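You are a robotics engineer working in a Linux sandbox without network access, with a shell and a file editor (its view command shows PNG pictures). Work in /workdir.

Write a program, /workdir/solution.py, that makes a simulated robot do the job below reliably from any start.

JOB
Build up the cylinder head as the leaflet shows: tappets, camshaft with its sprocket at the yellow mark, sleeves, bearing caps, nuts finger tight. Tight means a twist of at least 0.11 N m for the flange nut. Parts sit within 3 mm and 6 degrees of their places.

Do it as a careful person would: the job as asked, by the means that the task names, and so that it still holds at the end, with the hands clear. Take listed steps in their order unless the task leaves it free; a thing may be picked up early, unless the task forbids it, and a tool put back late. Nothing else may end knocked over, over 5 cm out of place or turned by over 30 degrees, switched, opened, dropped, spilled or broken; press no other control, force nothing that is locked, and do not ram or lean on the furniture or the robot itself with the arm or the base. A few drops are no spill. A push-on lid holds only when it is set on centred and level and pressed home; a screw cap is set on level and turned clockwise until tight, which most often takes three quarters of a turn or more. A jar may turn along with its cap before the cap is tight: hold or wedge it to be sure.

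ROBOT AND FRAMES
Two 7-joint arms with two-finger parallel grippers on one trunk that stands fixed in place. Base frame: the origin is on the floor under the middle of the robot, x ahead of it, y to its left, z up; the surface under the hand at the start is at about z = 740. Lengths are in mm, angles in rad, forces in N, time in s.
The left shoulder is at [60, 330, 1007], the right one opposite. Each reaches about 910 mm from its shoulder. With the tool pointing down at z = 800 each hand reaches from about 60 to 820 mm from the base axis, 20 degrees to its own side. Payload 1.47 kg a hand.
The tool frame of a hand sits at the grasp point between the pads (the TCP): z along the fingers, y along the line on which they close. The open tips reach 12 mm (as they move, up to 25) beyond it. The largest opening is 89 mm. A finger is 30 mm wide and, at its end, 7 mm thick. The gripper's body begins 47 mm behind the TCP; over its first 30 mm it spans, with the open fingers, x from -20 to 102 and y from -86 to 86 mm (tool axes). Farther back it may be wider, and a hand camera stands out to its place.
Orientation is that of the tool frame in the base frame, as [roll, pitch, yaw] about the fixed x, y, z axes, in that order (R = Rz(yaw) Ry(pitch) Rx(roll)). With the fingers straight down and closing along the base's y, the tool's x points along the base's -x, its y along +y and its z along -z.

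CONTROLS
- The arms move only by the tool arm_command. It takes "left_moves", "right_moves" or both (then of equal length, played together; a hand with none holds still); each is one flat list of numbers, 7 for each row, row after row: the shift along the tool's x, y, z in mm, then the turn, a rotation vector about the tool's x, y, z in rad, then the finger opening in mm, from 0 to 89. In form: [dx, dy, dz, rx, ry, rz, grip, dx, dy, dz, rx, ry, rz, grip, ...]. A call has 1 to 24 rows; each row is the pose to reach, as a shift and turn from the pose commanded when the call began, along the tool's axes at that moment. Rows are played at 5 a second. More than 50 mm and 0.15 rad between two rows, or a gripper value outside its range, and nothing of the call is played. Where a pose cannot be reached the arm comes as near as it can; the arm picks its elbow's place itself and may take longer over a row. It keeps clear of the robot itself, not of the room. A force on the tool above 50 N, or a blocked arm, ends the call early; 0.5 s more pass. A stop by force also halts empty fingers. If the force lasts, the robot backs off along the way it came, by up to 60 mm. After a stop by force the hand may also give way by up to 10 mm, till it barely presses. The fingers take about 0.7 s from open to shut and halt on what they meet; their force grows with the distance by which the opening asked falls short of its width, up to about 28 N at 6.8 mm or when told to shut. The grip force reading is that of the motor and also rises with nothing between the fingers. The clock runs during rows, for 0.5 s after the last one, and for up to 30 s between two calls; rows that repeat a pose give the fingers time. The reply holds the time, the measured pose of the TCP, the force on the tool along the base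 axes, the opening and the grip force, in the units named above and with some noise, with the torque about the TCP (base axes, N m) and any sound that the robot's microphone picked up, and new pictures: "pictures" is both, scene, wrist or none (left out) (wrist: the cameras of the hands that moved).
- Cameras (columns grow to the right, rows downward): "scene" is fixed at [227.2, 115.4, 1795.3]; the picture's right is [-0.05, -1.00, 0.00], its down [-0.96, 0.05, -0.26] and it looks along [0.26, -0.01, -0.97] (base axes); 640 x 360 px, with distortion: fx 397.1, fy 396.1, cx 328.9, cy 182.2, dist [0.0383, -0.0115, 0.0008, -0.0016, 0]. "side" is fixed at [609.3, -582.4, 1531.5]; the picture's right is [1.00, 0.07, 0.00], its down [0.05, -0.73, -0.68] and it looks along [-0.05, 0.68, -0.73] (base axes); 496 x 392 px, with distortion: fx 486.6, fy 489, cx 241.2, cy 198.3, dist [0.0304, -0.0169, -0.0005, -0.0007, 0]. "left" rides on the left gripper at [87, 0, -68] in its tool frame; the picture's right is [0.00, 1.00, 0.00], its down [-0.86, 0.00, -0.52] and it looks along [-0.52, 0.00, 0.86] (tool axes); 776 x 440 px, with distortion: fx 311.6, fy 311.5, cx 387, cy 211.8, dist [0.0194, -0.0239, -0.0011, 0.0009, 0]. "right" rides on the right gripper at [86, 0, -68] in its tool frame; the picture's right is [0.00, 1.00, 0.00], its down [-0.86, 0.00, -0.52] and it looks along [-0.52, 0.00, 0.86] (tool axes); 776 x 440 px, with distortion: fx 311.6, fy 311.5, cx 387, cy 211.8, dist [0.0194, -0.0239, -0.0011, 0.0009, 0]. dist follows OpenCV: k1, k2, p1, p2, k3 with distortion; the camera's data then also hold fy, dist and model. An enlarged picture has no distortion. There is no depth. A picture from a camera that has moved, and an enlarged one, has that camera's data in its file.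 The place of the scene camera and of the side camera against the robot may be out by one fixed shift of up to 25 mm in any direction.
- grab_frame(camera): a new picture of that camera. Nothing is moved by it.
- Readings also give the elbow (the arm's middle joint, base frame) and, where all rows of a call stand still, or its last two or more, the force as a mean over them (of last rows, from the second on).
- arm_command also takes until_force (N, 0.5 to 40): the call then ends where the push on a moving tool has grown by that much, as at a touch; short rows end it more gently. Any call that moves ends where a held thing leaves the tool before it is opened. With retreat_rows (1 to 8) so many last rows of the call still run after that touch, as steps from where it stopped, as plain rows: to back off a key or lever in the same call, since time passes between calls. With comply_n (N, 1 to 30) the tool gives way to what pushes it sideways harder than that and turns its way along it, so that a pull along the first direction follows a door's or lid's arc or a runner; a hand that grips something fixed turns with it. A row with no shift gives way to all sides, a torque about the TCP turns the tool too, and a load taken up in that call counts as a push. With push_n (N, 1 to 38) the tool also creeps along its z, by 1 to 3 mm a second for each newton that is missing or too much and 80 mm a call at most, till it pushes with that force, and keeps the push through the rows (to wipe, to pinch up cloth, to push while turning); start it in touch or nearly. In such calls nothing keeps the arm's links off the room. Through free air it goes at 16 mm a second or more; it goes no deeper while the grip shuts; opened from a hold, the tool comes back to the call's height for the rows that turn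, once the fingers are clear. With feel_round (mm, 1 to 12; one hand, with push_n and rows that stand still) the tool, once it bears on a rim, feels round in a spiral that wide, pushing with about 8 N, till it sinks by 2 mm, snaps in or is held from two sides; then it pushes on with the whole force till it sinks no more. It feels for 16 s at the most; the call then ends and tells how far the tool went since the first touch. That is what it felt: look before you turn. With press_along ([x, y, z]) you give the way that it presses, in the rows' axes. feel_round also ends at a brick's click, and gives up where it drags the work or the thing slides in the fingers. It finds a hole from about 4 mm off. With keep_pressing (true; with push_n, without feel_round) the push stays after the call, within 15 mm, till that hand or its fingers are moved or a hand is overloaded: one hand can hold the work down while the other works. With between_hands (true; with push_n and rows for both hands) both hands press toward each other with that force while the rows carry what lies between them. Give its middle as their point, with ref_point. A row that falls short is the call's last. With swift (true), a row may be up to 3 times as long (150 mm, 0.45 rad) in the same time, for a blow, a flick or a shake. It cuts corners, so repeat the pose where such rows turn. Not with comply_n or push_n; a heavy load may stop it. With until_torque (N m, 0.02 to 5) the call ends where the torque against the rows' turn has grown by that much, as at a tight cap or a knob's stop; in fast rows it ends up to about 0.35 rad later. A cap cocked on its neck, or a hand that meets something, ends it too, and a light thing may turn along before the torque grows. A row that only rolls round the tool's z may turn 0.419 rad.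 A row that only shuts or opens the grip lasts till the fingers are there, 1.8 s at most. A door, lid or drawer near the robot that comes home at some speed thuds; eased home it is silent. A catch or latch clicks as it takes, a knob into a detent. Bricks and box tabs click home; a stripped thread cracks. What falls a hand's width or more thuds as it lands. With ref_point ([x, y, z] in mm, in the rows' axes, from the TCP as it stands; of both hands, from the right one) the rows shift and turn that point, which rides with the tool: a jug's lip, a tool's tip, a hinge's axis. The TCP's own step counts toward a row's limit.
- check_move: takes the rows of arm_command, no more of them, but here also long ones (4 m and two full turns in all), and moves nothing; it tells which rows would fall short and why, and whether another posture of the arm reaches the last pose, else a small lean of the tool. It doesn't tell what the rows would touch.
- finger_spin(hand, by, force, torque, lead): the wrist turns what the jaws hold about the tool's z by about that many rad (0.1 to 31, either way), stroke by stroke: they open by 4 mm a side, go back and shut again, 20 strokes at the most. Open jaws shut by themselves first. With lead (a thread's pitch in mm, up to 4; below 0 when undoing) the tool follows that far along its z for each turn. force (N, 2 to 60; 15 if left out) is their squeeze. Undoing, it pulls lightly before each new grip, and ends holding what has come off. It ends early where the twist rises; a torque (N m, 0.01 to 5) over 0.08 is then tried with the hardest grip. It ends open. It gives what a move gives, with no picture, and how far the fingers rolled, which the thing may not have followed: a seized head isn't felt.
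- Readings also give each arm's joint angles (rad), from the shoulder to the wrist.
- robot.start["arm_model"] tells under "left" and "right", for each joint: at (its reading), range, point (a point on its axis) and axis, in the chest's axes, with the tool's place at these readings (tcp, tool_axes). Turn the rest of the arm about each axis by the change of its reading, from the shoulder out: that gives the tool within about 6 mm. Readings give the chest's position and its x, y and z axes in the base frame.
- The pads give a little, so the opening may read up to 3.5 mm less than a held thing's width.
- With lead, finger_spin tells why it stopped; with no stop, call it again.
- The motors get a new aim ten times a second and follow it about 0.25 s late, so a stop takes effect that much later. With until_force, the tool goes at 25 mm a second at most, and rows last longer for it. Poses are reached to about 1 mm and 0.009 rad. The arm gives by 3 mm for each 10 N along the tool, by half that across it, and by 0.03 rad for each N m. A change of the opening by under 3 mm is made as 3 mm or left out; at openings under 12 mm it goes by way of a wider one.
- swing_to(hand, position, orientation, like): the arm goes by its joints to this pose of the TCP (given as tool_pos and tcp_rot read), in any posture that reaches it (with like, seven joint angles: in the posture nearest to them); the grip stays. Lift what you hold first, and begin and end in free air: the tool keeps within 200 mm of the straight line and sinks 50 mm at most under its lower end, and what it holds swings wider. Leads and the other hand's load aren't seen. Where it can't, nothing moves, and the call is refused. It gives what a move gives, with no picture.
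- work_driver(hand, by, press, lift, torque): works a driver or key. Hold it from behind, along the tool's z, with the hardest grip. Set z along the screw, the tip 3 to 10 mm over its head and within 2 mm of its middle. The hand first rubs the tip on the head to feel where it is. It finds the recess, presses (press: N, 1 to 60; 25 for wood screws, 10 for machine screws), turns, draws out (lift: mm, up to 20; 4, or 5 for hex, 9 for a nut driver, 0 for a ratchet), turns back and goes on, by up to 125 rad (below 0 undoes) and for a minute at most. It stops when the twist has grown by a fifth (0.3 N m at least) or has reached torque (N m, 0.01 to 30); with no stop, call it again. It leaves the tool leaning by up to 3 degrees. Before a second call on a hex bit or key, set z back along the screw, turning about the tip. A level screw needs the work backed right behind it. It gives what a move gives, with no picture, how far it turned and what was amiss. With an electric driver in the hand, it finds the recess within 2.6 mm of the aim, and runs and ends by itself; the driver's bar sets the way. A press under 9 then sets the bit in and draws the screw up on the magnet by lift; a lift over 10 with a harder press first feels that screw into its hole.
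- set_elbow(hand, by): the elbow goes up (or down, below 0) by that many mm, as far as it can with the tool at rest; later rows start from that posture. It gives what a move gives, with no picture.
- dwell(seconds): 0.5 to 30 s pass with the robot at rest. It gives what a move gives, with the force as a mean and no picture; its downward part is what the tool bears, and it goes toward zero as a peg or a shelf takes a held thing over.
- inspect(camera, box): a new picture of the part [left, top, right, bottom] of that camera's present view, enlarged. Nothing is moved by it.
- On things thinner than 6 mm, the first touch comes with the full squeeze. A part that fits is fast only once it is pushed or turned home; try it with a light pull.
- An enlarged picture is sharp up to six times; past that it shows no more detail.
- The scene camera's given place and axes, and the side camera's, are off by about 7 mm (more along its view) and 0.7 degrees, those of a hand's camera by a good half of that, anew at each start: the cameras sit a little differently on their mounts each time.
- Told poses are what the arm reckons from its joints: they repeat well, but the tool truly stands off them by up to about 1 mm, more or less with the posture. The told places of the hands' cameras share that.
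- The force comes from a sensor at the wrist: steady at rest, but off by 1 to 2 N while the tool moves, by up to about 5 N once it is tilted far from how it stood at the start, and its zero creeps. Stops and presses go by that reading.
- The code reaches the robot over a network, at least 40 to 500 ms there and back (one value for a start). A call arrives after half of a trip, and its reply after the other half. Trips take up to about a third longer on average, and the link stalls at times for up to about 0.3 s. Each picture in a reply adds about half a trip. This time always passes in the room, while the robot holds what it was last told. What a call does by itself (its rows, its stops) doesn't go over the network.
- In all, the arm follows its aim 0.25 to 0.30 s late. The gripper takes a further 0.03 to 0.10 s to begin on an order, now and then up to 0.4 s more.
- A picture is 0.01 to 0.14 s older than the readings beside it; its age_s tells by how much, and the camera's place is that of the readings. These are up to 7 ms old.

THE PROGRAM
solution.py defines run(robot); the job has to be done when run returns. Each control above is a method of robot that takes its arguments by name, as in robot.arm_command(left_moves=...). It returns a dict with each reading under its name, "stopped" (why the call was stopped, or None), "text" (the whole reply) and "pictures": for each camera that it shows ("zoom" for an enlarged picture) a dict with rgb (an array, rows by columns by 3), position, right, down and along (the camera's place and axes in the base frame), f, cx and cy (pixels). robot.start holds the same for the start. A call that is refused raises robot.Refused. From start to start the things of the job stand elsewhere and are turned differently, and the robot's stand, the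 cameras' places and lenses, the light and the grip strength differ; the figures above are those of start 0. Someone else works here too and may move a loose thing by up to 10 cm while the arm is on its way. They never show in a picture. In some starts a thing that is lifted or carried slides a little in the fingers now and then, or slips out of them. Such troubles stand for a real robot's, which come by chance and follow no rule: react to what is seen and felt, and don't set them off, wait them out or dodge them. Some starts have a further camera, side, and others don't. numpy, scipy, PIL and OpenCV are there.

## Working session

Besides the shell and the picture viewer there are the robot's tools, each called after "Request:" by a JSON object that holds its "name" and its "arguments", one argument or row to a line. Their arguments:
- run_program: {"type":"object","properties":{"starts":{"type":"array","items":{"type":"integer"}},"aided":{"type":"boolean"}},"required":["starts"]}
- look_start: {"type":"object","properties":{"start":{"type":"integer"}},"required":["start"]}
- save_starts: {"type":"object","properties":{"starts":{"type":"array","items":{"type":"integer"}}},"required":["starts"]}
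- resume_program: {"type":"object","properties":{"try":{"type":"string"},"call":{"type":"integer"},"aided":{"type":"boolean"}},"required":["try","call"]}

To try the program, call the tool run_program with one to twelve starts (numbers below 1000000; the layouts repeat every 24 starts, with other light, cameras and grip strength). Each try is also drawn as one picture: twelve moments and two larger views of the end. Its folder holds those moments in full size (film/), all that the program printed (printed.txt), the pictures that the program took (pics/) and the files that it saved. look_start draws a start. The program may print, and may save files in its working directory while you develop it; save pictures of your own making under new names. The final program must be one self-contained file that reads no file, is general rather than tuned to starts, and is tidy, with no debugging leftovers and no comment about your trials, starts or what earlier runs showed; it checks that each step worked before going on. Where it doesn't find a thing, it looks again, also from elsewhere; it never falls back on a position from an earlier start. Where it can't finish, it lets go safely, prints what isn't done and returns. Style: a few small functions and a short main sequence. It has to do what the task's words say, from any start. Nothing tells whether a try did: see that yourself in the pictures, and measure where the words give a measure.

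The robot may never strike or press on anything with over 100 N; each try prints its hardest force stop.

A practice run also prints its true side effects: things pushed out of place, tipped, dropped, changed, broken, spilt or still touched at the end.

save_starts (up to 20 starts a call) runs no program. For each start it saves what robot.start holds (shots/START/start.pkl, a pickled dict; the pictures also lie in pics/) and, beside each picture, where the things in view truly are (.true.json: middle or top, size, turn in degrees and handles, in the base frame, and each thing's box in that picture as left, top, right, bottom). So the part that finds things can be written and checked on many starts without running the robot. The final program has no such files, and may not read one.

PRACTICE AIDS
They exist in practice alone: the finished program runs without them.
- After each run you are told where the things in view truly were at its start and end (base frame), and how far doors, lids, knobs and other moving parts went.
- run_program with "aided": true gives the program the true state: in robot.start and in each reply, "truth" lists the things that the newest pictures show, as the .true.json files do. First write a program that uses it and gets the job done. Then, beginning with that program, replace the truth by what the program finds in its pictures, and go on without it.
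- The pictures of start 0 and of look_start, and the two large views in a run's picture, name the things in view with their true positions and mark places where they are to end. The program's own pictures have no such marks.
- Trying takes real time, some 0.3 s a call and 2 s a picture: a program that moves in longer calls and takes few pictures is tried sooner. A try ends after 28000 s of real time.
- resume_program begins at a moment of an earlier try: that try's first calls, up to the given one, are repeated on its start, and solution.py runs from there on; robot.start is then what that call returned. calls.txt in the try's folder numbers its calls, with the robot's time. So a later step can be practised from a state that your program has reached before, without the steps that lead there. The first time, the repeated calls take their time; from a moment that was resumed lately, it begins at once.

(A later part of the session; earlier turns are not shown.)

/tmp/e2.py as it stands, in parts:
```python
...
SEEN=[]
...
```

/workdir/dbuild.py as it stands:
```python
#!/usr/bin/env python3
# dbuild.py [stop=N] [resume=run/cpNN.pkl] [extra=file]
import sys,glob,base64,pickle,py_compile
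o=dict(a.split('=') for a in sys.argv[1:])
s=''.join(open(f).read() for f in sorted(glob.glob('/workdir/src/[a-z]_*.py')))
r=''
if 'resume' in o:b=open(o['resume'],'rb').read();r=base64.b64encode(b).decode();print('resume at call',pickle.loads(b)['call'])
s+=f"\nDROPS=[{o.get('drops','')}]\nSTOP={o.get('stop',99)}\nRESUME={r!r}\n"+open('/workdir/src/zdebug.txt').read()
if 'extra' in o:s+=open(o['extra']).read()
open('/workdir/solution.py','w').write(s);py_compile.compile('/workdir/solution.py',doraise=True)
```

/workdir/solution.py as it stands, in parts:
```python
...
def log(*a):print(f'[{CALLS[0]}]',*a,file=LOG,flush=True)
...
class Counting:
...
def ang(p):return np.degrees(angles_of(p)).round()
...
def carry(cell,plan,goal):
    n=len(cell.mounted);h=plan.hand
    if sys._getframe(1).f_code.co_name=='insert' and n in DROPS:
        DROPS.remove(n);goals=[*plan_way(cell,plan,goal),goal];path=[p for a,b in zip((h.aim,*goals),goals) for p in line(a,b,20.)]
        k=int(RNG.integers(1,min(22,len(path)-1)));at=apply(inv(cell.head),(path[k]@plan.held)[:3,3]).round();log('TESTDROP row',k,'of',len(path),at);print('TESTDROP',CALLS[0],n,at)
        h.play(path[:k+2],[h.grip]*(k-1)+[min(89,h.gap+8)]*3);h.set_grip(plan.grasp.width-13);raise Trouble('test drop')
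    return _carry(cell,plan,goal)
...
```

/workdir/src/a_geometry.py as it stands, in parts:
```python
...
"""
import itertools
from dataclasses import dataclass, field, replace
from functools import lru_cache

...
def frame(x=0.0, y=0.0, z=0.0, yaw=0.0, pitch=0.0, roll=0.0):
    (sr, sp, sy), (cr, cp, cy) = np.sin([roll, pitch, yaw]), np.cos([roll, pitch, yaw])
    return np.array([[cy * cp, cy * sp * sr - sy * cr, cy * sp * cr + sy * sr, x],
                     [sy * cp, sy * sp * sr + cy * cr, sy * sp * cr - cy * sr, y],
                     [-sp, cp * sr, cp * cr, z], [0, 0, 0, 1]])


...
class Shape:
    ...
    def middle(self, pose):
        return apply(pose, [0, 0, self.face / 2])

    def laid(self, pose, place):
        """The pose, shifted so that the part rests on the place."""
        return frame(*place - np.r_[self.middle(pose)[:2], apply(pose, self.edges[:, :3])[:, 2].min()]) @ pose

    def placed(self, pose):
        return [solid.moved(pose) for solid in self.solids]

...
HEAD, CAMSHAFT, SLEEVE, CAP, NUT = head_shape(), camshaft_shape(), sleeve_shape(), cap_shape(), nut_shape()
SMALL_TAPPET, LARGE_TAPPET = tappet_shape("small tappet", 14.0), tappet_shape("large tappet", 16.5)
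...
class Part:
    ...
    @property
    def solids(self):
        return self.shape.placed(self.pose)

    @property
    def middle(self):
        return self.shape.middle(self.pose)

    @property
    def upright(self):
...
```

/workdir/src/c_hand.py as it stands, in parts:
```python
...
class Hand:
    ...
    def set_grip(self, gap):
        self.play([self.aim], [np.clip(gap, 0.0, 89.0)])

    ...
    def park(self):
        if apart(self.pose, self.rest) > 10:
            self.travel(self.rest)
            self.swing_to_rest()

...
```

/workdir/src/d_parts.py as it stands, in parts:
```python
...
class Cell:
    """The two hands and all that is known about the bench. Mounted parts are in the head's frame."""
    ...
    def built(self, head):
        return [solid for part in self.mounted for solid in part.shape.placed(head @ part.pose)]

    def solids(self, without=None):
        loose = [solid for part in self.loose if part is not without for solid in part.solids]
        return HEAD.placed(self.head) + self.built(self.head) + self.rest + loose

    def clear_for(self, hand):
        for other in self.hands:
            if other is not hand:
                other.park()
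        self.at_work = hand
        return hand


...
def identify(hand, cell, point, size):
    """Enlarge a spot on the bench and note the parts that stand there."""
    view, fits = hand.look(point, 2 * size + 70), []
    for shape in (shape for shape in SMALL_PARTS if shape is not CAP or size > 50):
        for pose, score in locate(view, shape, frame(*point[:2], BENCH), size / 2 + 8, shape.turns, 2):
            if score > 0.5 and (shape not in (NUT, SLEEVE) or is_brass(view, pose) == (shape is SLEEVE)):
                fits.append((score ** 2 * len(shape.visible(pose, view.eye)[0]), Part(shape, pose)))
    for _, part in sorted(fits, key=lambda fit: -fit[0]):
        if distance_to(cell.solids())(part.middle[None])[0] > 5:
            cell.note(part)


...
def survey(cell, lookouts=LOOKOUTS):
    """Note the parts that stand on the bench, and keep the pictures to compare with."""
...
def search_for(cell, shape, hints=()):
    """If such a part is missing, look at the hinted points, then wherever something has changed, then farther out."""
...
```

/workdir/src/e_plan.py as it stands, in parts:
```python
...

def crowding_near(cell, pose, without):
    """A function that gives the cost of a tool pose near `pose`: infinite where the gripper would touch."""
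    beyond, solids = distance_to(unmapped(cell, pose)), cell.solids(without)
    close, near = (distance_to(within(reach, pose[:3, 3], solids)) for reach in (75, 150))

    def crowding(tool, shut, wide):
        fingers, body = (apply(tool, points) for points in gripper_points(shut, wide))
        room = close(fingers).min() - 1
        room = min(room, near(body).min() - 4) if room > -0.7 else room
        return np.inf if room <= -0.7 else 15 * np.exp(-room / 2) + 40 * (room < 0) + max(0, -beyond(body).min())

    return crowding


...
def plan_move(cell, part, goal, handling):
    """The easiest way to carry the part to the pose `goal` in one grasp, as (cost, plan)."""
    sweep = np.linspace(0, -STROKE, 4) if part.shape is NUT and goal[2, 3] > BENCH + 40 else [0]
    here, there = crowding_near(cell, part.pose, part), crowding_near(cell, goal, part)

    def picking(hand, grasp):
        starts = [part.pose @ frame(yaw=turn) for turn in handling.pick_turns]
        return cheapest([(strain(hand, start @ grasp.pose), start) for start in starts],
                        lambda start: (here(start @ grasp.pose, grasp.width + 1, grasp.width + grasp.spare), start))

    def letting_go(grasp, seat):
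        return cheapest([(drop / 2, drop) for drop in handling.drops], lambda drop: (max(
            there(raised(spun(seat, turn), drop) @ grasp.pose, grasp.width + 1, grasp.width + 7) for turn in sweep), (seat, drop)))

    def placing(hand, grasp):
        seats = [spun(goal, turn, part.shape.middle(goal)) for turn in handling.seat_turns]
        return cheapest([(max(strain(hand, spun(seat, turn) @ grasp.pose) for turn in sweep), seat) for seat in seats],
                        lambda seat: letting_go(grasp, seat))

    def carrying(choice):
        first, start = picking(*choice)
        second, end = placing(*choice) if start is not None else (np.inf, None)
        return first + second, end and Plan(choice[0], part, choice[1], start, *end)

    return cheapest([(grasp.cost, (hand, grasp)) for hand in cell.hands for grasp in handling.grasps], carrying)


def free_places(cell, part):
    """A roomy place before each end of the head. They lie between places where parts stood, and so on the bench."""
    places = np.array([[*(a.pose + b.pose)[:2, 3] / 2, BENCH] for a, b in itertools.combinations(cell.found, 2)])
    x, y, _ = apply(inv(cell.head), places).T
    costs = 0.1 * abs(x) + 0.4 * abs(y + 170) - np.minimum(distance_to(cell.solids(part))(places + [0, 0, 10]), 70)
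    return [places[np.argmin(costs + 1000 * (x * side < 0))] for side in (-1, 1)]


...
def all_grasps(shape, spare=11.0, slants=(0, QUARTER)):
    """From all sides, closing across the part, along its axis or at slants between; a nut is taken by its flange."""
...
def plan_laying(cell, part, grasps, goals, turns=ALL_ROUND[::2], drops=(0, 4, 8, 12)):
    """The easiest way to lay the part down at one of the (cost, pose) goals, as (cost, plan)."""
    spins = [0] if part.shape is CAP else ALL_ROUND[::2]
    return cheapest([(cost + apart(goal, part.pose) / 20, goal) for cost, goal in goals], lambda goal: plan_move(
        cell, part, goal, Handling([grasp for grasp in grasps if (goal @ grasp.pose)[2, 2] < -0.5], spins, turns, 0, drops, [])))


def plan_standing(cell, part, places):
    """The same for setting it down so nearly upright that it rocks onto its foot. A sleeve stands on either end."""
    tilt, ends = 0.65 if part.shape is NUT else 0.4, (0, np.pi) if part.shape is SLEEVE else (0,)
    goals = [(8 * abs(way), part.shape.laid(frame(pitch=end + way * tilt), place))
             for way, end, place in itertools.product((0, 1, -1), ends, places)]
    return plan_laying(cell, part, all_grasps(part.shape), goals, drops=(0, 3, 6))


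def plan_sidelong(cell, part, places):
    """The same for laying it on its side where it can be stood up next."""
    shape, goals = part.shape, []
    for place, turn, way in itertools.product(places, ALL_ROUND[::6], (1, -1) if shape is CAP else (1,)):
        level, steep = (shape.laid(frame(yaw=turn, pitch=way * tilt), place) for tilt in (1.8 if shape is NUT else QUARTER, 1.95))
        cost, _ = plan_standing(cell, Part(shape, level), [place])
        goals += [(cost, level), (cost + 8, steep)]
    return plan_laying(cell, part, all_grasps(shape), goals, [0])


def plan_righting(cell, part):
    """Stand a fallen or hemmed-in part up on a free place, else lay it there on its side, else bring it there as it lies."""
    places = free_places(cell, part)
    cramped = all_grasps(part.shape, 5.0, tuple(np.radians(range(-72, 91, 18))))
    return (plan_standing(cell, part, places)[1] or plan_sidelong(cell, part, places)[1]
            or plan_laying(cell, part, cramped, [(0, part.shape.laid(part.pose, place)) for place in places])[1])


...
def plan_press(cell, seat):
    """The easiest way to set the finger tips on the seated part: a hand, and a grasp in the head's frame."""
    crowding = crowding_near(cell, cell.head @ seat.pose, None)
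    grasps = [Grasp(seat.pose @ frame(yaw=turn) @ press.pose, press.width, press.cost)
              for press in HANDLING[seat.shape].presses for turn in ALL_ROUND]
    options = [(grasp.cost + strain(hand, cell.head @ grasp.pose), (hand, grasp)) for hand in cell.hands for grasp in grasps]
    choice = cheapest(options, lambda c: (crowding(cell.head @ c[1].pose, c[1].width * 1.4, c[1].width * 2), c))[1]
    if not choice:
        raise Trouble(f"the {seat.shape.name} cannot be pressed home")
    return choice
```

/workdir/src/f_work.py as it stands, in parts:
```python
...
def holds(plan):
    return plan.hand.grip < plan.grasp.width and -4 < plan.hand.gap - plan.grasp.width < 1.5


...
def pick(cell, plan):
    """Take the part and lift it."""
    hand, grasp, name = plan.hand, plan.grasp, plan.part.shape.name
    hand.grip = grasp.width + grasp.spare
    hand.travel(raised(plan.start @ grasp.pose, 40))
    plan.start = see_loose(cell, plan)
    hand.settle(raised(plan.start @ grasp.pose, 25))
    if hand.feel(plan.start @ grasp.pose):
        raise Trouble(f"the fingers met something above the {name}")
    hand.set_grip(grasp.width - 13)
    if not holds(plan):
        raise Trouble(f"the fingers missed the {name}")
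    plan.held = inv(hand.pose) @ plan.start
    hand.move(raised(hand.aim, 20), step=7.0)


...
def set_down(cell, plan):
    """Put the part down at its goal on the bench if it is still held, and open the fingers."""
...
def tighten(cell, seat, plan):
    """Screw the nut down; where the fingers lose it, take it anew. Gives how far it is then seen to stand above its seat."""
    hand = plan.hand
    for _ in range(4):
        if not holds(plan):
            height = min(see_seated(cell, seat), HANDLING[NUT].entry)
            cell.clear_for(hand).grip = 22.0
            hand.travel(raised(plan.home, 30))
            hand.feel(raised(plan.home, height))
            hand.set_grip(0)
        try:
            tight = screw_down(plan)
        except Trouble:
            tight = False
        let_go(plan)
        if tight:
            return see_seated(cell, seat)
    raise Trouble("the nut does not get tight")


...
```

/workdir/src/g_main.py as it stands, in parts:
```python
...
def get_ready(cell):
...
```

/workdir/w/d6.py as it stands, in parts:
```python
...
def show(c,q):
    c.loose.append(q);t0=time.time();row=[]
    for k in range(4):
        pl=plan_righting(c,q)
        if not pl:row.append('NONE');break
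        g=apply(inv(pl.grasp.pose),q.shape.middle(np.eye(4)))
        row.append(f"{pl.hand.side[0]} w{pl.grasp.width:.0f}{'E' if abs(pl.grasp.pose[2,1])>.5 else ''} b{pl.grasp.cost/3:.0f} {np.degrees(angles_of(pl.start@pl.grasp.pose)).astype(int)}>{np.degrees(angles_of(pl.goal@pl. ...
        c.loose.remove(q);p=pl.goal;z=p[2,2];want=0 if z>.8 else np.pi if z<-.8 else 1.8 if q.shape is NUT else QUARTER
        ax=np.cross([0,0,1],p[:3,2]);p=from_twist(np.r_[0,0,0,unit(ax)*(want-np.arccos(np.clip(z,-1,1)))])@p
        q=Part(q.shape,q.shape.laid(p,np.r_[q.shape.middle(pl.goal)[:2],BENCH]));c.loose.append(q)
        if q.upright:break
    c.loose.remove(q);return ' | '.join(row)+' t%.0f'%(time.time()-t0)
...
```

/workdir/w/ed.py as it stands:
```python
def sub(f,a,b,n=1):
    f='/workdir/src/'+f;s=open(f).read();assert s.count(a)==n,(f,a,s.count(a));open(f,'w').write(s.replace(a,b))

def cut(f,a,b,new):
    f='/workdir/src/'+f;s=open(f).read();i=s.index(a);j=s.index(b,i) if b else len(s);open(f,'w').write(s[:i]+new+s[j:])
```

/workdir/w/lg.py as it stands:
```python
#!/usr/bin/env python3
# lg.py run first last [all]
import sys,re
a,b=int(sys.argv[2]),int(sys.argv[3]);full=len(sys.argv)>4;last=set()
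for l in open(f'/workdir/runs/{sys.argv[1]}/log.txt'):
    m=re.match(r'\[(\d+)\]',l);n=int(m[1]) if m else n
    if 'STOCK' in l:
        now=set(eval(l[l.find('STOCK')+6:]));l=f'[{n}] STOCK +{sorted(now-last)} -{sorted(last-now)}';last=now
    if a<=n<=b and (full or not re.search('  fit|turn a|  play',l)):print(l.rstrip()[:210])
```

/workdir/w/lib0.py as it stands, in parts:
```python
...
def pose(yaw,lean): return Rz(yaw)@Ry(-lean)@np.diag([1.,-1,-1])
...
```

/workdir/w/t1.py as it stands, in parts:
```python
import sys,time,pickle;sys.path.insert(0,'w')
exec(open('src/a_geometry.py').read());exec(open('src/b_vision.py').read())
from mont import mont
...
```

```bash
cd /workdir && cat > /tmp/e7.py <<'EOF'
exec(open('/workdir/w/ed.py').read())
sub('a_geometry.py','import itertools\n','import itertools\nfrom copy import copy\n')
sub('d_parts.py','''    def solids(self, without=None):
        loose = [solid for part in self.loose if part is not without for solid in part.solids]
        return HEAD.placed(self.head) + self.built(self.head) + self.rest + loose
''','''    def solids(self):
        return HEAD.placed(self.head) + self.built(self.head) + self.rest + [solid for part in self.loose for solid in part.solids]

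    def without(self, part):
        cell = copy(self)
        cell.loose = [other for other in self.loose if other is not part]
        return cell
''')
sub('e_plan.py','def crowding_near(cell, pose, without):','def crowding_near(cell, pose):')
sub('e_plan.py','cell.solids(without)','cell.solids()')
sub('e_plan.py','crowding_near(cell, part.pose, part), crowding_near(cell, goal, part)','(crowding_near(cell.without(part), pose) for pose in (part.pose, goal))')
sub('e_plan.py','cell.solids(part)','cell.without(part).solids()')
sub('e_plan.py','cell.head @ seat.pose, None)','cell.head @ seat.pose)')
sub('e_plan.py','plan_standing(cell, Part(shape, level)','plan_standing(cell.without(part), Part(shape, level)')
sub('f_work.py','''    return plan.hand.grip < plan.grasp.width and -4 < plan.hand.gap - plan.grasp.width < 1.5''','''    return plan.hand.grip == 0 and -4 < plan.hand.gap - plan.grasp.width < 1.5''')
sub('f_work.py','''    hand.set_grip(grasp.width - 13)
''','''    hand.set_grip(0)
    if hand.gap > 8 and not plan.part.upright:   # a fallen part may turn in the closing fingers
        plan.grasp = replace(grasp, width=hand.gap)
''')
sub('zdebug.txt','h.set_grip(plan.grasp.width-13)','h.set_grip(0)')
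EOF
python3 /tmp/e7.py; sed -i 's/want=0 if z>.8 else np.pi if z<-.8/want=0 if z>.8 or z<-.8 and q.shape is SLEEVE else np.pi if z<-.8/; s/ax=np.cross(\[0,0,1\],p\[:3,2\])/ax=np.cross([0,0,1],p[:3,2]+[1e-4,0,0])/' w/d6.py
export OMP_NUM_THREADS=1; (timeout 560 python3 w/d6.py 1 20 > w/p1.txt 2>&1 &); timeout 560 python3 w/d6.py 2 20; sleep 5; cat w/p1.txt
```

```text
20 nut (120, -140) z-1 r w18 b4 [  0 -42 -76]>[  0  34 -60] s11.0 d12 z-0.2 | r w18 b4 [  0 -55 -60]>[ 0 10 59] s11.0 d6 z0.8 | r w12E b9 [ 14  22 -24]>[-52   1  27] s11.0 d6 z0.8 | r w18 b4 [  0 -55 119]>[ 0 10 59] s11.0 d6 z0.8 t38
7 sle (-65, -160) z-1 l w12 b3 [  0   2 -46]>[  0   2 -40] s11.0 d3 z-1.0 t5
22 bea (-208, -39) z0 l w20E b3 [   0    3 -109]>[  0   3 -30] s11.0 d0 z0.0 | l w72 b4 [   0  -41 -120]>[ 0 25 39] s11.0 d6 z0.9 t6
14 nut (14, 39) z-0 NONE t55
18 nut (128, -33) z-0 NONE t52
18 sle (-61, -38) z-1 NONE t57
13 bea (-219, -2) z-1 l w20 b4 [  0 -12 -56]>[  0 -12 -96] s5.0 d0 z-1.0 | r w72 b4 [  0 -57  -6]>[  0  11 -59] s11.0 d0 z-0.4 | r w72 b4 [  0 -42 -60]>[ 0 25 80] s11.0 d6 z0.9 t11
8 nut (188, -96) z-0 r w18 b4 [ 17 -55 -71]>[ 0 10 20] s11.0 d6 z0.8 | l w18 b4 [  0 -55  19]>[ 0 10 39] s11.0 d6 z0.8 | l w18 b4 [  0 -55  39]>[ 0 10 39] s11.0 d6 z0.8 | l w18 b4 [  0 -55  39]>[ 0 10 39] s11.0 d6 z0.8 t9
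15 nut (207, -96) z-1 r w18 b4 [  0 -41  85]>[  0  34 -60] s11.0 d12 z-0.2 | r w18 b4 [  0 -55 -60]>[ 0 10 59] s11.0 d6 z0.8 | l w18 b6 [   0   31 -119]>[  0 -34  40] s11.0 d6 z0.8 | r w12E b9 [-13   2 -50]>[52  1 32] s11.0 d6 z0.8 t25
0 sle (-271, -223) z0 l w16E b5 [  0  18 -55]>[  0  18 -30] s11.0 d4 z0.0 | l w12 b4 [   0  -57 -120]>[  0  10 -40] s11.0 d6 z0.9 t24
2 bea (-186, -82) z0 l w20E b4 [ 0  3 60]>[  0   3 -30] s11.0 d0 z0.0 | l w72 b4 [  0 -41  59]>[ 0 25  0] s11.0 d6 z0.9 t9
18 nut (75, -28) z-0 NONE t60
12 nut (-1, -28) z-1 NONE t58
20 sle (-248, -243) z0 r w12 b4 [  0 -56   4]>[ 0 10 59] s11.0 d6 z-0.9 t2
23 bea (-222, -20) z0 l w70E b3 [ 0  3 52]>[  0   3 -47] s5.0 d0 z0.0 | l w72 b4 [  0 -41  96]>[  0  25 -80] s11.0 d6 z0.9 t9
17 nut (-10, -32) z-1 l w18 b4 [  0 -57  23]>[  0  19 -60] s11.0 d8 z-0.2 | r w18 b4 [  0 -55 -60]>[ 0 10 59] s11.0 d6 z0.8 | l w18 b4 [  0 -55  59]>[  0  10 -59] s11.0 d6 z0.8 | r w18 b4 [  0 -55 -59]>[ 0 10 59] s11.0 d6 z0.8 t60
22 nut (195, 1) z-1 r w18 b4 [  0 -57  71]>[  0  19 -60] s11.0 d8 z-0.2 | r w18 b4 [  0 -55 -60]>[  0  10 -19] s11.0 d6 z0.8 | r w12E b9 [-13   2  69]>[52  1 12] s11.0 d6 z0.8 | r w18 b4 [  0 -55 -79]>[  0  10 -19] s11.0 d6 z0.8 t28
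12 sle (-252, -23) z-1 l w12 b4 [  0 -12 -39]>[  0 -12  40] s11.0 d3 z-1.0 t4
7 bea (-291, 14) z0 l w72 b3 [  0  18 -33]>[  0 -49  40] s11.0 d6 z0.9 t0
11 nut (190, -29) z-0 r w18 b4 [-17 -55 109]>[ 0 10 39] s11.0 d6 z0.8 | l w18 b4 [  0 -55  39]>[ 0 10 39] s11.0 d6 z0.8 | l w18 b4 [  0 -55  39]>[ 0 10 39] s11.0 d6 z0.8 | l w18 b4 [  0 -55  39]>[ 0 10 39] s11.0 d6 z0.8 t11
11 nut (178, -37) z-0 r w18 b4 [-10 -26  87]>[  0 -28 119] s11.0 d0 z-0.2 | r w18 b4 [  0 -55 -60]>[ 0 10 39] s11.0 d6 z0.8 | l w18 b4 [  0 -55  39]>[ 0 10 39] s11.0 d6 z0.8 | l w18 b4 [  0 -55  39]>[ 0 10 39] s11.0 d6 z0.8 t43
6 sle (-179, -124) z0 r w12 b4 [  0 -12   1]>[  0 -12  59] s11.0 d4 z0.0 | l w12 b4 [  0 -57  59]>[ 0 10  0] s11.0 d6 z0.9 t30
23 bea (-226, -23) z0 l w74 b3 [ 0  3 44]>[  0   3 -35] s5.0 d0 z0.0 | r w72 b4 [  0 -41 126]>[ 0 25 99] s11.0 d6 z0.9 t9
21 nut (6, -24) z-0 NONE t50
11 nut (85, -40) z-0 l w12E b7 [ 23 -49   6]>[ 17 -40  18] s11.0 d4 z-0.2 | r w18 b4 [  0 -55 120]>[ 0 10 39] s11.0 d6 z0.8 | l w18 b4 [  0 -55  39]>[ 0 10 39] s11.0 d6 z0.8 | l w18 b4 [  0 -55  39]>[ 0 10 39] s11.0 d6 z0.8 t46
18 sle (-180, -73) z-1 l w12 b5 [  0   2 -89]>[  0   3 -40] s11.0 d3 z-1.0 t7
12 bea (-235, 23) z0 l w72 b4 [  0 -41 -54]>[   0   25 -100] s11.0 d6 z0.9 t0
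17 nut (-5, -31) z-0 NONE t87
2 nut (215, 42) z-1 r w18 b3 [   0   18 -131]>[  0 -50 119] s11.0 d12 z-0.4 | r w18 b4 [  0 -55 -60]>[ 0 10 39] s11.0 d6 z0.8 | l w18 b4 [  0 -55  39]>[  0  10 -40] s11.0 d6 z0.8 | r w18 b4 [  0 -55 -39]>[ 0 10 39] s11.0 d6 z0.8 t36
14 sle (-199, -122) z0 r w16E b5 [ 0  3 17]>[ 0  3 30] s11.0 d4 z0.0 | r w12 b4 [  0 -56 -59]>[ 0 10 59] s11.0 d6 z-0.9 t22
23 bea (-275, -54) z-1 l w72 b5 [  0  18 -13]>[   0  -50 -120] s11.0 d12 z-0.4 | l w72 b4 [  0 -42  60]>[  0  25 -80] s11.0 d6 z0.9 t7
1 nut (173, -80) z-0 l w18 b6 [   9    2 -131]>[  0   4 -60] s11.0 d0 z-0.2 | r w18 b4 [  0 -55 -60]>[ 0 10 39] s11.0 d6 z0.8 | l w18 b4 [  0 -55  39]>[ 0 10 39] s11.0 d6 z0.8 | l w18 b4 [  0 -55  39]>[ 0 10 39] s11.0 d6 z0.8 t33
23 nut (147, -83) z-0 l w16E b4 [ -3 -46   7]>[ -3 -26 -86] s5.0 d4 z-0.3 | l w18 b4 [ 16 -54  -9]>[ 0 10 80] s11.0 d6 z0.8 | r w18 b4 [  0 -55  79]>[  0  10 -19] s11.0 d6 z0.8 | l w12E b9 [-13   2  69]>[ 52   1 -87] s11.0 d6 z0.8 t44
0 sle (-191, -119) z-1 l w12 b3 [ 0  3 -6]>[  0   3 -20] s11.0 d3 z-1.0 t4
12 bea (-189, 28) z-1 l w72 b4 [  0 -41 -79]>[ 0 26 59] s11.0 d8 z-0.4 | l w72 b4 [  0 -42  60]>[   0   25 -100] s11.0 d6 z0.9 t7
12 nut (75, -29) z-0 NONE t47
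20 nut (79, -86) z-1 l w18 b4 [  0 -57  32]>[  0  19 -60] s11.0 d8 z-0.2 | r w18 b4 [  0 -55 -60]>[ 0 10 59] s11.0 d6 z0.8 | l w18 b4 [  0 -55  59]>[  0  10 -59] s11.0 d6 z0.8 | r w18 b4 [  0 -55 -59]>[ 0 10 59] s11.0 d6 z0.8 t35
11 sle (-263, -173) z0 l w12 b4 [  0 -57 -82]>[ 0 10 19] s11.0 d6 z0.9 t2
4 bea (-207, 38) z0 l w20E b3 [ 0  3 50]>[  0   3 -30] s11.0 d0 z0.0 | l w72 b4 [  0 -41  59]>[  0  25 -60] s11.0 d6 z0.9 t8
```

```bash
cd /workdir && sed -i 's/z>.8 or/z>.75 or/' w/d6.py && cat > w/x_right.py <<'EOF'

def do(cell,plan):
    cell.clear_for(plan.hand).park();known=[p for p in cell.loose if p is not plan.part]
    try:pick(cell,plan)
    except Trouble:plan.goal=plan.start
    set_down(cell,plan);search_for(cell,plan.part.shape,[plan.part.shape.middle(plan.goal)])
    new=[p for p in cell.loose if p not in known and p.shape is plan.part.shape]
    ROW.append('%s%s>%s want%.1f got%s'%(plan.hand.side[0],ang(plan.start@plan.grasp.pose)[1],ang(plan.goal@plan.grasp.pose)[1],plan.goal[2,2],'%.1f'%new[0].pose[2,2] if new else None))
    return new[0] if new else None
ROW=[]
def run(robot):
    robot=ROBOT[0]=Counting(robot);cell=Cell(robot)
    try:
        get_ready(cell);survey(cell)
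        for shape in NUT,SLEEVE,CAP,SMALL_TAPPET:
            q=[p for p in cell.loose if p.shape is shape][0];ROW[:]=[shape.name]
            try:
                plan=plan_laying(cell,q,all_grasps(shape),[(0,shape.laid(frame(pitch=1.35),p)) for p in free_places(cell,q)],drops=(0,4,8,12,16))[1]
                q=plan and do(cell,plan)
                if q and shape is not SLEEVE:
                    plan=plan_laying(cell,q,all_grasps(shape),[(0,shape.laid(frame(pitch=w*2.8),p)) for w in(1,-1) for p in free_places(cell,q)])[1]
                    q=do(cell,plan) if plan else q
                ROW.append('||')
                for _ in range(5):
                    if not q or q.upright:break
                    plan=plan_righting(cell,q);q=plan and do(cell,plan)
            finally:print(*ROW)
    except Trouble as e:log(traceback.format_exc());print(e)
    finally:pickle.dump(SEEN,open('seen.pkl','wb'))
    print('real %.0f s'%(time.time()-T0))
EOF
./dbuild.py extra=w/x_right.py
```

```text
(no output)
```

Request:
{"name": "run_program", "arguments": {
  "starts": [20,14,0,13],
  "aided": true
}}

```text
start 20: the program crashed; ended at 125 s after 65 calls; force stops 0; side effects: none; picture: runs/031_start20/film.png
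truly, at the start (base frame, mm): small tappet middle [287.0, 202.0, 754.0], turned -132.0 degrees; large tappet middle [251.0, -107.0, 754.0], turned -65.0 degrees; large tappet middle [273.0, -170.0, 754.0], turned -92.0 degrees; small tappet middle [253.0, 86.0, 754.0], turned -118.0 degrees; small tappet middle [286.0, 27.0, 754.0], turned 133.0 degrees; large tappet middle [289.0, -288.0, 754.0], turned -126.0 degrees; camshaft middle [353.0, -78.0, 774.0], turned -90.0 degrees; dowel sleeve middle [448.0, 248.0, 748.0], turned -2.0 degrees; bearing cap middle [427.0, 170.0, 750.0], turned 119.0 degrees; dowel sleeve middle [243.0, 144.0, 748.0], turned 42.0 degrees; bearing cap middle [540.0, 182.0, 750.0], turned -74.0 degrees; flange nut middle [287.0, -226.0, 746.0], turned 162.0 degrees; flange nut middle [596.0, -140.0, 746.0], turned -21.0 degrees; flange nut middle [389.0, -344.0, 746.0], turned -170.0 degrees; flange nut middle [590.0, -220.0, 746.0], turned 79.0 degrees; camshaft rest middle [352.0, -62.0, 757.0], turned -90.0 degrees
truly, at the end (base frame, mm): small tappet middle [287.0, 202.0, 754.0], turned -132.0 degrees; large tappet middle [251.0, -107.0, 754.0], turned -65.0 degrees; large tappet middle [273.0, -170.0, 754.0], turned -92.0 degrees; small tappet middle [253.0, 86.0, 754.0], turned -118.0 degrees; small tappet middle [286.0, 27.0, 754.0], turned 133.0 degrees; large tappet middle [289.0, -288.0, 754.0], turned -126.0 degrees; camshaft middle [353.0, -78.0, 774.0], turned -90.0 degrees; dowel sleeve middle [448.0, 248.0, 748.0], turned -2.0 degrees; bearing cap middle [427.0, 170.0, 750.0], turned 119.0 degrees; dowel sleeve middle [243.0, 144.0, 748.0], turned 42.0 degrees; bearing cap middle [540.0, 182.0, 750.0], turned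 -74.0 degrees; flange nut middle [287.0, -226.0, 746.0], turned 162.0 degrees; flange nut middle [596.0, -140.0, 746.0], turned -21.0 degrees; flange nut middle [389.0, -344.0, 746.0], turned -170.0 degrees; flange nut middle [590.0, -220.0, 746.0], turned 79.0 degrees; camshaft rest middle [352.0, -62.0, 757.0], turned -90.0 degrees
nut ||
sleeve
Traceback (most recent call last):
  File "solution.py", line 1659, in run
    q=plan and do(cell,plan)
               ~~^^^^^^^^^^^
  File "solution.py", line 1644, in do
    try:pick(cell,plan)
        ~~~~^^^^^^^^^^^
  File "solution.py", line 1567, in g
    try:r=f(*a,**k)
          ~^^^^^^^^
  File "solution.py", line 1217, in pick
    hand.settle(raised(plan.start @ grasp.pose, 25))
    ~~~~~~~~~~~^^^^^^^^^^^^^^^^^^^^^^^^^^^^^^^^^^^^^
  File "solution.py", line 561, in settle
    self.play([goal] * 2)
    ~~~~~~~~~^^^^^^^^^^^^
  File "solution.py", line 1559, in play
    r=_play(self,poses,grips,**o);who=sys._getframe(1).f_code.co_name
  File "solution.py", line 522, in play
    self.note(self.robot.arm_command(**{f"{self.side}_moves": rows}, **options))
              ~~~~~~~~~~~~~~~~~~~~~~^^^^^^^^^^^^^^^^^^^^^^^^^^^^^^^^^^^^^^^^^^^
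  File "solution.py", line 1530, in g
    r=f(**k);CALLS[0]+=1;s.last=r;return r
Refused: row 1 steps farther than a row can; nothing moved

start 14: the program ran to its end; ended at 311 s after 150 calls; force stops 0; side effects: cam dowel0 on the floor; picture: runs/031_start14/film.png
truly, at the start (base frame, mm): small tappet middle [370.0, 150.0, 754.0], turned -105.0 degrees; large tappet middle [333.0, -70.0, 754.0], turned 161.0 degrees; large tappet middle [300.0, -164.0, 754.0], turned 53.0 degrees; small tappet middle [365.0, 23.0, 754.0], turned 164.0 degrees; small tappet middle [296.0, 4.0, 754.0], turned -32.0 degrees; large tappet middle [334.0, -233.0, 754.0], turned -106.0 degrees; camshaft middle [420.0, -81.0, 774.0], turned -96.0 degrees; dowel sleeve middle [420.0, 165.0, 748.0], turned -45.0 degrees; bearing cap middle [666.0, 170.0, 750.0], turned -31.0 degrees; dowel sleeve middle [511.0, 187.0, 748.0], turned 20.0 degrees; bearing cap middle [481.0, 143.0, 750.0], turned -82.0 degrees; flange nut middle [495.0, -298.0, 746.0], turned 40.0 degrees; flange nut middle [629.0, -275.0, 746.0], turned 61.0 degrees; flange nut middle [453.0, -315.0, 746.0], turned 135.0 degrees; flange nut middle [487.0, -363.0, 746.0], turned 55.0 degrees; camshaft rest middle [421.0, -65.0, 757.0], turned -96.0 degrees
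truly, at the end (base frame, mm): small tappet middle [370.0, 150.0, 754.0], turned -105.0 degrees; large tappet middle [333.0, -70.0, 754.0], turned 161.0 degrees; large tappet middle [300.0, -164.0, 754.0], turned 53.0 degrees; small tappet middle [365.0, 23.0, 754.0], turned 164.0 degrees; small tappet middle [406.0, 69.0, 754.0], turned -136.0 degrees; large tappet middle [334.0, -233.0, 754.0], turned -106.0 degrees; camshaft middle [420.0, -81.0, 774.0], turned -96.0 degrees; dowel sleeve middle [381.0, 304.0, 8.0], turned 108.0 degrees; bearing cap middle [666.0, 170.0, 750.0], turned -31.0 degrees; dowel sleeve middle [511.0, 187.0, 748.0], turned 20.0 degrees; bearing cap middle [481.0, 143.0, 750.0], turned -82.0 degrees; flange nut middle [495.0, -298.0, 746.0], turned 40.0 degrees; flange nut middle [629.0, -275.0, 746.0], turned 61.0 degrees; flange nut middle [453.0, -315.0, 746.0], turned 135.0 degrees; flange nut middle [487.0, -363.0, 746.0], turned 55.0 degrees; camshaft rest middle [421.0, -65.0, 757.0], turned -96.0 degrees
nut ||
sleeve r-42.0>35.0 want0.2 got0.0 || r-57.0>10.0 want0.9 gotNone
bearing cap ||
small tappet l-42.0>35.0 want0.2 gotNone ||
real 363 s

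start 0: the program ran to its end; ended at 714 s after 255 calls; force stops 0; side effects: none; picture: runs/031_start0/film.png
truly, at the start (base frame, mm): small tappet middle [468.0, 260.0, 754.0], turned 34.0 degrees; large tappet middle [439.0, 50.0, 754.0], turned 5.0 degrees; large tappet middle [467.0, -10.0, 754.0], turned -71.0 degrees; small tappet middle [419.0, 204.0, 754.0], turned -128.0 degrees; small tappet middle [472.0, 105.0, 754.0], turned -176.0 degrees; large tappet middle [500.0, -145.0, 754.0], turned -95.0 degrees; camshaft middle [544.0, 51.0, 774.0], turned -87.0 degrees; dowel sleeve middle [457.0, 325.0, 748.0], turned -48.0 degrees; bearing cap middle [615.0, 351.0, 750.0], turned -121.0 degrees; dowel sleeve middle [555.0, 277.0, 748.0], turned 46.0 degrees; bearing cap middle [747.0, 364.0, 750.0], turned 74.0 degrees; flange nut middle [615.0, -173.0, 746.0], turned 3.0 degrees; flange nut middle [611.0, -133.0, 746.0], turned -50.0 degrees; flange nut middle [670.0, -209.0, 746.0], turned -29.0 degrees; flange nut middle [590.0, -211.0, 746.0], turned 65.0 degrees; camshaft rest middle [542.0, 67.0, 757.0], turned -87.0 degrees
truly, at the end (base frame, mm): small tappet middle [468.0, 260.0, 754.0], turned 34.0 degrees; large tappet middle [439.0, 50.0, 754.0], turned 5.0 degrees; large tappet middle [467.0, -10.0, 754.0], turned -71.0 degrees; small tappet middle [419.0, 204.0, 754.0], turned -128.0 degrees; small tappet middle [428.0, 118.0, 754.0], turned -150.0 degrees; large tappet middle [500.0, -145.0, 754.0], turned -95.0 degrees; camshaft middle [544.0, 51.0, 774.0], turned -87.0 degrees; dowel sleeve middle [457.0, 325.0, 748.0], turned -48.0 degrees; bearing cap middle [508.0, 301.0, 751.0], turned 96.0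 degrees; dowel sleeve middle [563.0, 332.0, 748.0], turned 46.0 degrees; bearing cap middle [747.0, 364.0, 750.0], turned 74.0 degrees; flange nut middle [615.0, -173.0, 746.0], turned 3.0 degrees; flange nut middle [611.0, -133.0, 746.0], turned -50.0 degrees; flange nut middle [670.0, -209.0, 746.0], turned -29.0 degrees; flange nut middle [590.0, -211.0, 746.0], turned 65.0 degrees; camshaft rest middle [542.0, 67.0, 757.0], turned -87.0 degrees
nut ||
TROUBLE 59 pick a part has been moved
sleeve l-42.0>-42.0 want1.0 got1.0 ||
bearing cap l-42.0>35.0 want0.2 got0.0 r-43.0>28.0 want-0.9 got-1.0 || l19.0>-50.0 want-0.4 got0.0 l1.0>3.0 want0.0 got0.0 l16.0>-49.0 want0.9 got1.0
small tappet l-42.0>35.0 want0.2 got-0.0 l-40.0>28.0 want-0.9 got-0.0 || l-43.0>25.0 want0.9 got1.0
real 911 s

start 13: the program ran to its end; ended at 656 s after 232 calls; force stops 0; side effects: none; picture: runs/031_start13/film.png
truly, at the start (base frame, mm): small tappet middle [599.0, 181.0, 754.0], turned 154.0 degrees; large tappet middle [486.0, -45.0, 754.0], turned -171.0 degrees; large tappet middle [615.0, -233.0, 754.0], turned -1.0 degrees; small tappet middle [485.0, 169.0, 754.0], turned -99.0 degrees; small tappet middle [543.0, 34.0, 754.0], turned -70.0 degrees; large tappet middle [498.0, -180.0, 754.0], turned -95.0 degrees; camshaft middle [612.0, -8.0, 774.0], turned -93.0 degrees; dowel sleeve middle [635.0, 288.0, 748.0], turned 72.0 degrees; bearing cap middle [729.0, 273.0, 750.0], turned -102.0 degrees; dowel sleeve middle [575.0, 247.0, 748.0], turned 174.0 degrees; bearing cap middle [768.0, 220.0, 750.0], turned -103.0 degrees; flange nut middle [667.0, -224.0, 746.0], turned 170.0 degrees; flange nut middle [739.0, -211.0, 746.0], turned -30.0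 degrees; flange nut middle [539.0, -255.0, 746.0], turned 30.0 degrees; flange nut middle [742.0, -263.0, 746.0], turned -6.0 degrees; plug boot middle [482.0, -392.0, 749.0], turned 177.0 degrees
truly, at the end (base frame, mm): small tappet middle [599.0, 181.0, 754.0], turned 154.0 degrees; large tappet middle [486.0, -45.0, 754.0], turned -171.0 degrees; large tappet middle [615.0, -233.0, 754.0], turned -1.0 degrees; small tappet middle [485.0, 169.0, 754.0], turned -99.0 degrees; small tappet middle [1211.0, 668.0, 179.0], turned -32.0 degrees; large tappet middle [498.0, -180.0, 754.0], turned -95.0 degrees; camshaft middle [613.0, -8.0, 774.0], turned -93.0 degrees; dowel sleeve middle [635.0, 288.0, 748.0], turned 72.0 degrees; bearing cap middle [729.0, 273.0, 750.0], turned -102.0 degrees; dowel sleeve middle [559.0, 113.0, 748.0], turned 91.0 degrees; bearing cap middle [768.0, 220.0, 750.0], turned -103.0 degrees; flange nut middle [667.0, -224.0, 746.0], turned 170.0 degrees; flange nut middle [739.0, -211.0, 746.0], turned -30.0 degrees; flange nut middle [539.0, -255.0, 746.0], turned 30.0 degrees; flange nut middle [742.0, -263.0, 746.0], turned -6.0 degrees; leaflet middle [996.0, -66.0, 873.0], turned -93.0 degrees
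nut ||
TROUBLE 95 pick a part has been moved
sleeve l-42.0>35.0 want0.2 got0.0 || l9.0>18.0 want0.0 got0.0 l-57.0>-57.0 want0.0 got0.0 l-57.0>10.0 want-0.9 got0.0 l-6.0>3.0 want0.0 got0.0 l-42.0>25.0 want-0.9 got1.0
bearing cap ||
small tappet l-42.0>35.0 want0.2 got-0.0 l-56.0>13.0 want-0.9 got-1.0 || r-57.0>11.0 want-0.4 gotNone
real 834 s
```

```bash
cd /workdir && python3 w/lg.py 031_start20 55 70 all | grep -v "ident" | cut -c1-220; echo; python3 w/lg.py 031_start14 55 150 all | grep -v "ident\|STOCK +\[\] -\[\]" | cut -c1-230
```

```text
[57] STOCK +[] -[]
[59] PICK sleeve right at [242.96 144.02] [ -0. -42. -20.] -> [ -24. -211.] [ -0.  35. 120.] drop 16 comfort 58 41 t 139
[62] STOCK +[] -[]
[63]   fit see_loose sleeve d [ 0.03 -0.04  0.    0.    0.   -0.  ] score 0.86
[63]   fit see_loose sleeve d [ 0.41 -0.22  0.    0.    0.   -0.  ] score 0.84

[61] PICK sleeve right at [419.2  166.65] [ -0. -42. -20.] -> [-160. -170.] [ -0.  35. 120.] drop 16 comfort 52 41 t 128
[65]   fit see_loose sleeve d [ 0.    0.01  0.    0.    0.   -0.  ] score 0.90
[65]   fit see_loose sleeve d [-0.29  0.23  0.    0.    0.   -0.  ] score 0.35
[67]   play settle r 2 err [-0.49 -0.12  0.98] z 798.3 F [-1.7  0.6 -0.4] T [-0.09 -0.22  0.02] gap 22.4
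[68]   play <genexpr> r 11 err [0.31 0.38 0.68] z 773.0 F [-1.5  0.7 -0.5] T [-0.11 -0.21  0.  ] gap 22.4
[70] SETDOWN [396.01  88.18 745.8 ] hand [413.2 166.7 792.7] 12.2 [([420.0, 164.0, 768.0], 0), ([511.0, 187.0, 748.0], 0)]
[73]   play <genexpr> r 23 err [ 0.39  0.42 18.86] z 769.4 F [-1.5  0.9  0.5] T [-0.1  -0.18  0.07] gap 12.2 stopped in row 12 (right hand): the force on the tool changed by as much as
[75] AFTER [([386.0, 98.0, 746.0], 90), ([511.0, 187.0, 748.0], 0)]
[79] EXAMINE sleeve [392.  95. 748.] -> (array([384.8,  98.6, 751.1]), array([-0.52,  0.85,  0.  ])) 0.70 [([386.0, 98.0, 746.0], 90), ([511.0, 187.0, 748.0], 0)] t 182
[81] PICK sleeve right at [389.02  91.81] [ -1. -57. -58.] -> [-169. -173.] [-0. 10. 60.] drop 6 comfort 48 80 t 213
[83] STOCK +[('sle~0', 384, 98)] -[('sle', 419, 166)]
[84]   fit see_loose sleeve d [ 0.13  0.06 -0.   -0.    0.   -0.76] score 0.64
[84]   fit see_loose sleeve d [-0.21  0.72  0.   -0.    0.   -0.52] score 0.67
[86]   play settle r 2 err [-0.42 -0.11 -0.41] z 797.7 F [-1.7  1.3 -0.2] T [-0.12 -0.15  0.1 ] gap 22.8
[87]   play <genexpr> r 11 err [-0.32 -0.41 -0.71] z 772.4 F [-1.7  1.   0.3] T [-0.04 -0.11  0.13] gap 22.8
[89] SETDOWN [393.67  97.63 742.31] hand [378.3 108.8 792.8] 11.8 [([385.0, 97.0, 766.0], 90), ([511.0, 187.0, 748.0], 0)]
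[90]   play move r 21 err [-7.67  0.47 19.93] z 813.6 F [-0.4  0.1 -0.2] T [ 0.   -0.06 -0.01] gap 0.0 stopped in row 14 (right hand): the held thing left the tool; the commanded
[92] AFTER [([381.0, 304.0, 8.0], 0), ([511.0, 187.0, 748.0], 0)]
[96] EXAMINE sleeve [392.  95. 750.] -> None 0.00 [([381.0, 304.0, 8.0], 0), ([511.0, 187.0, 748.0], 0)] t 248
[118] STOCK +[] -[('sle~0', 384, 98)]
[132] STOCK +[('sma', 432, 79)] -[]
[138] PICK small tappet left at [295.65   2.98] [ -0. -42.  40.] -> [-159. -213.] [ -0.  35. -20.] drop 8 comfort 53 99 t 341
[141]   fit see_loose small tappet d [ 0.13 -0.21  0.    0.    0.   -0.  ] score 0.82
[141]   fit see_loose small tappet d [-0.47  0.41  0.    0.    0.   -0.  ] score 0.80
[143]   play settle l 2 err [0.1  0.24 0.53] z 798.1 F [ 0.4 -1.   0.2] T [0.08 0.05 0.13] gap 38.8
[144]   play <genexpr> l 11 err [-0.2  -0.46  0.43] z 773.0 F [ 0.4 -0.6 -0.1] T [0.04 0.03 0.08] gap 38.8
[146] SETDOWN [353.84  91.77 753.31] hand [290.4  -0.4 792.9] 28.1 [([370.0, 150.0, 754.0], 0), ([365.0, 23.0, 754.0], 0), ([296.0, 4.0, 774.0], 0)]
[148]   play <genexpr> l 24 err [ 0.33 -1.25 35.14] z 795.4 F [-0.4 -0.2 -0.2] T [-0.02 -0.07 -0.03] gap 28.1 stopped in row 2 (left hand): the force on the tool changed by as much as w
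[150] AFTER [([370.0, 150.0, 754.0], 0), ([365.0, 23.0, 754.0], 0), ([406.0, 69.0, 754.0], 180)]
```

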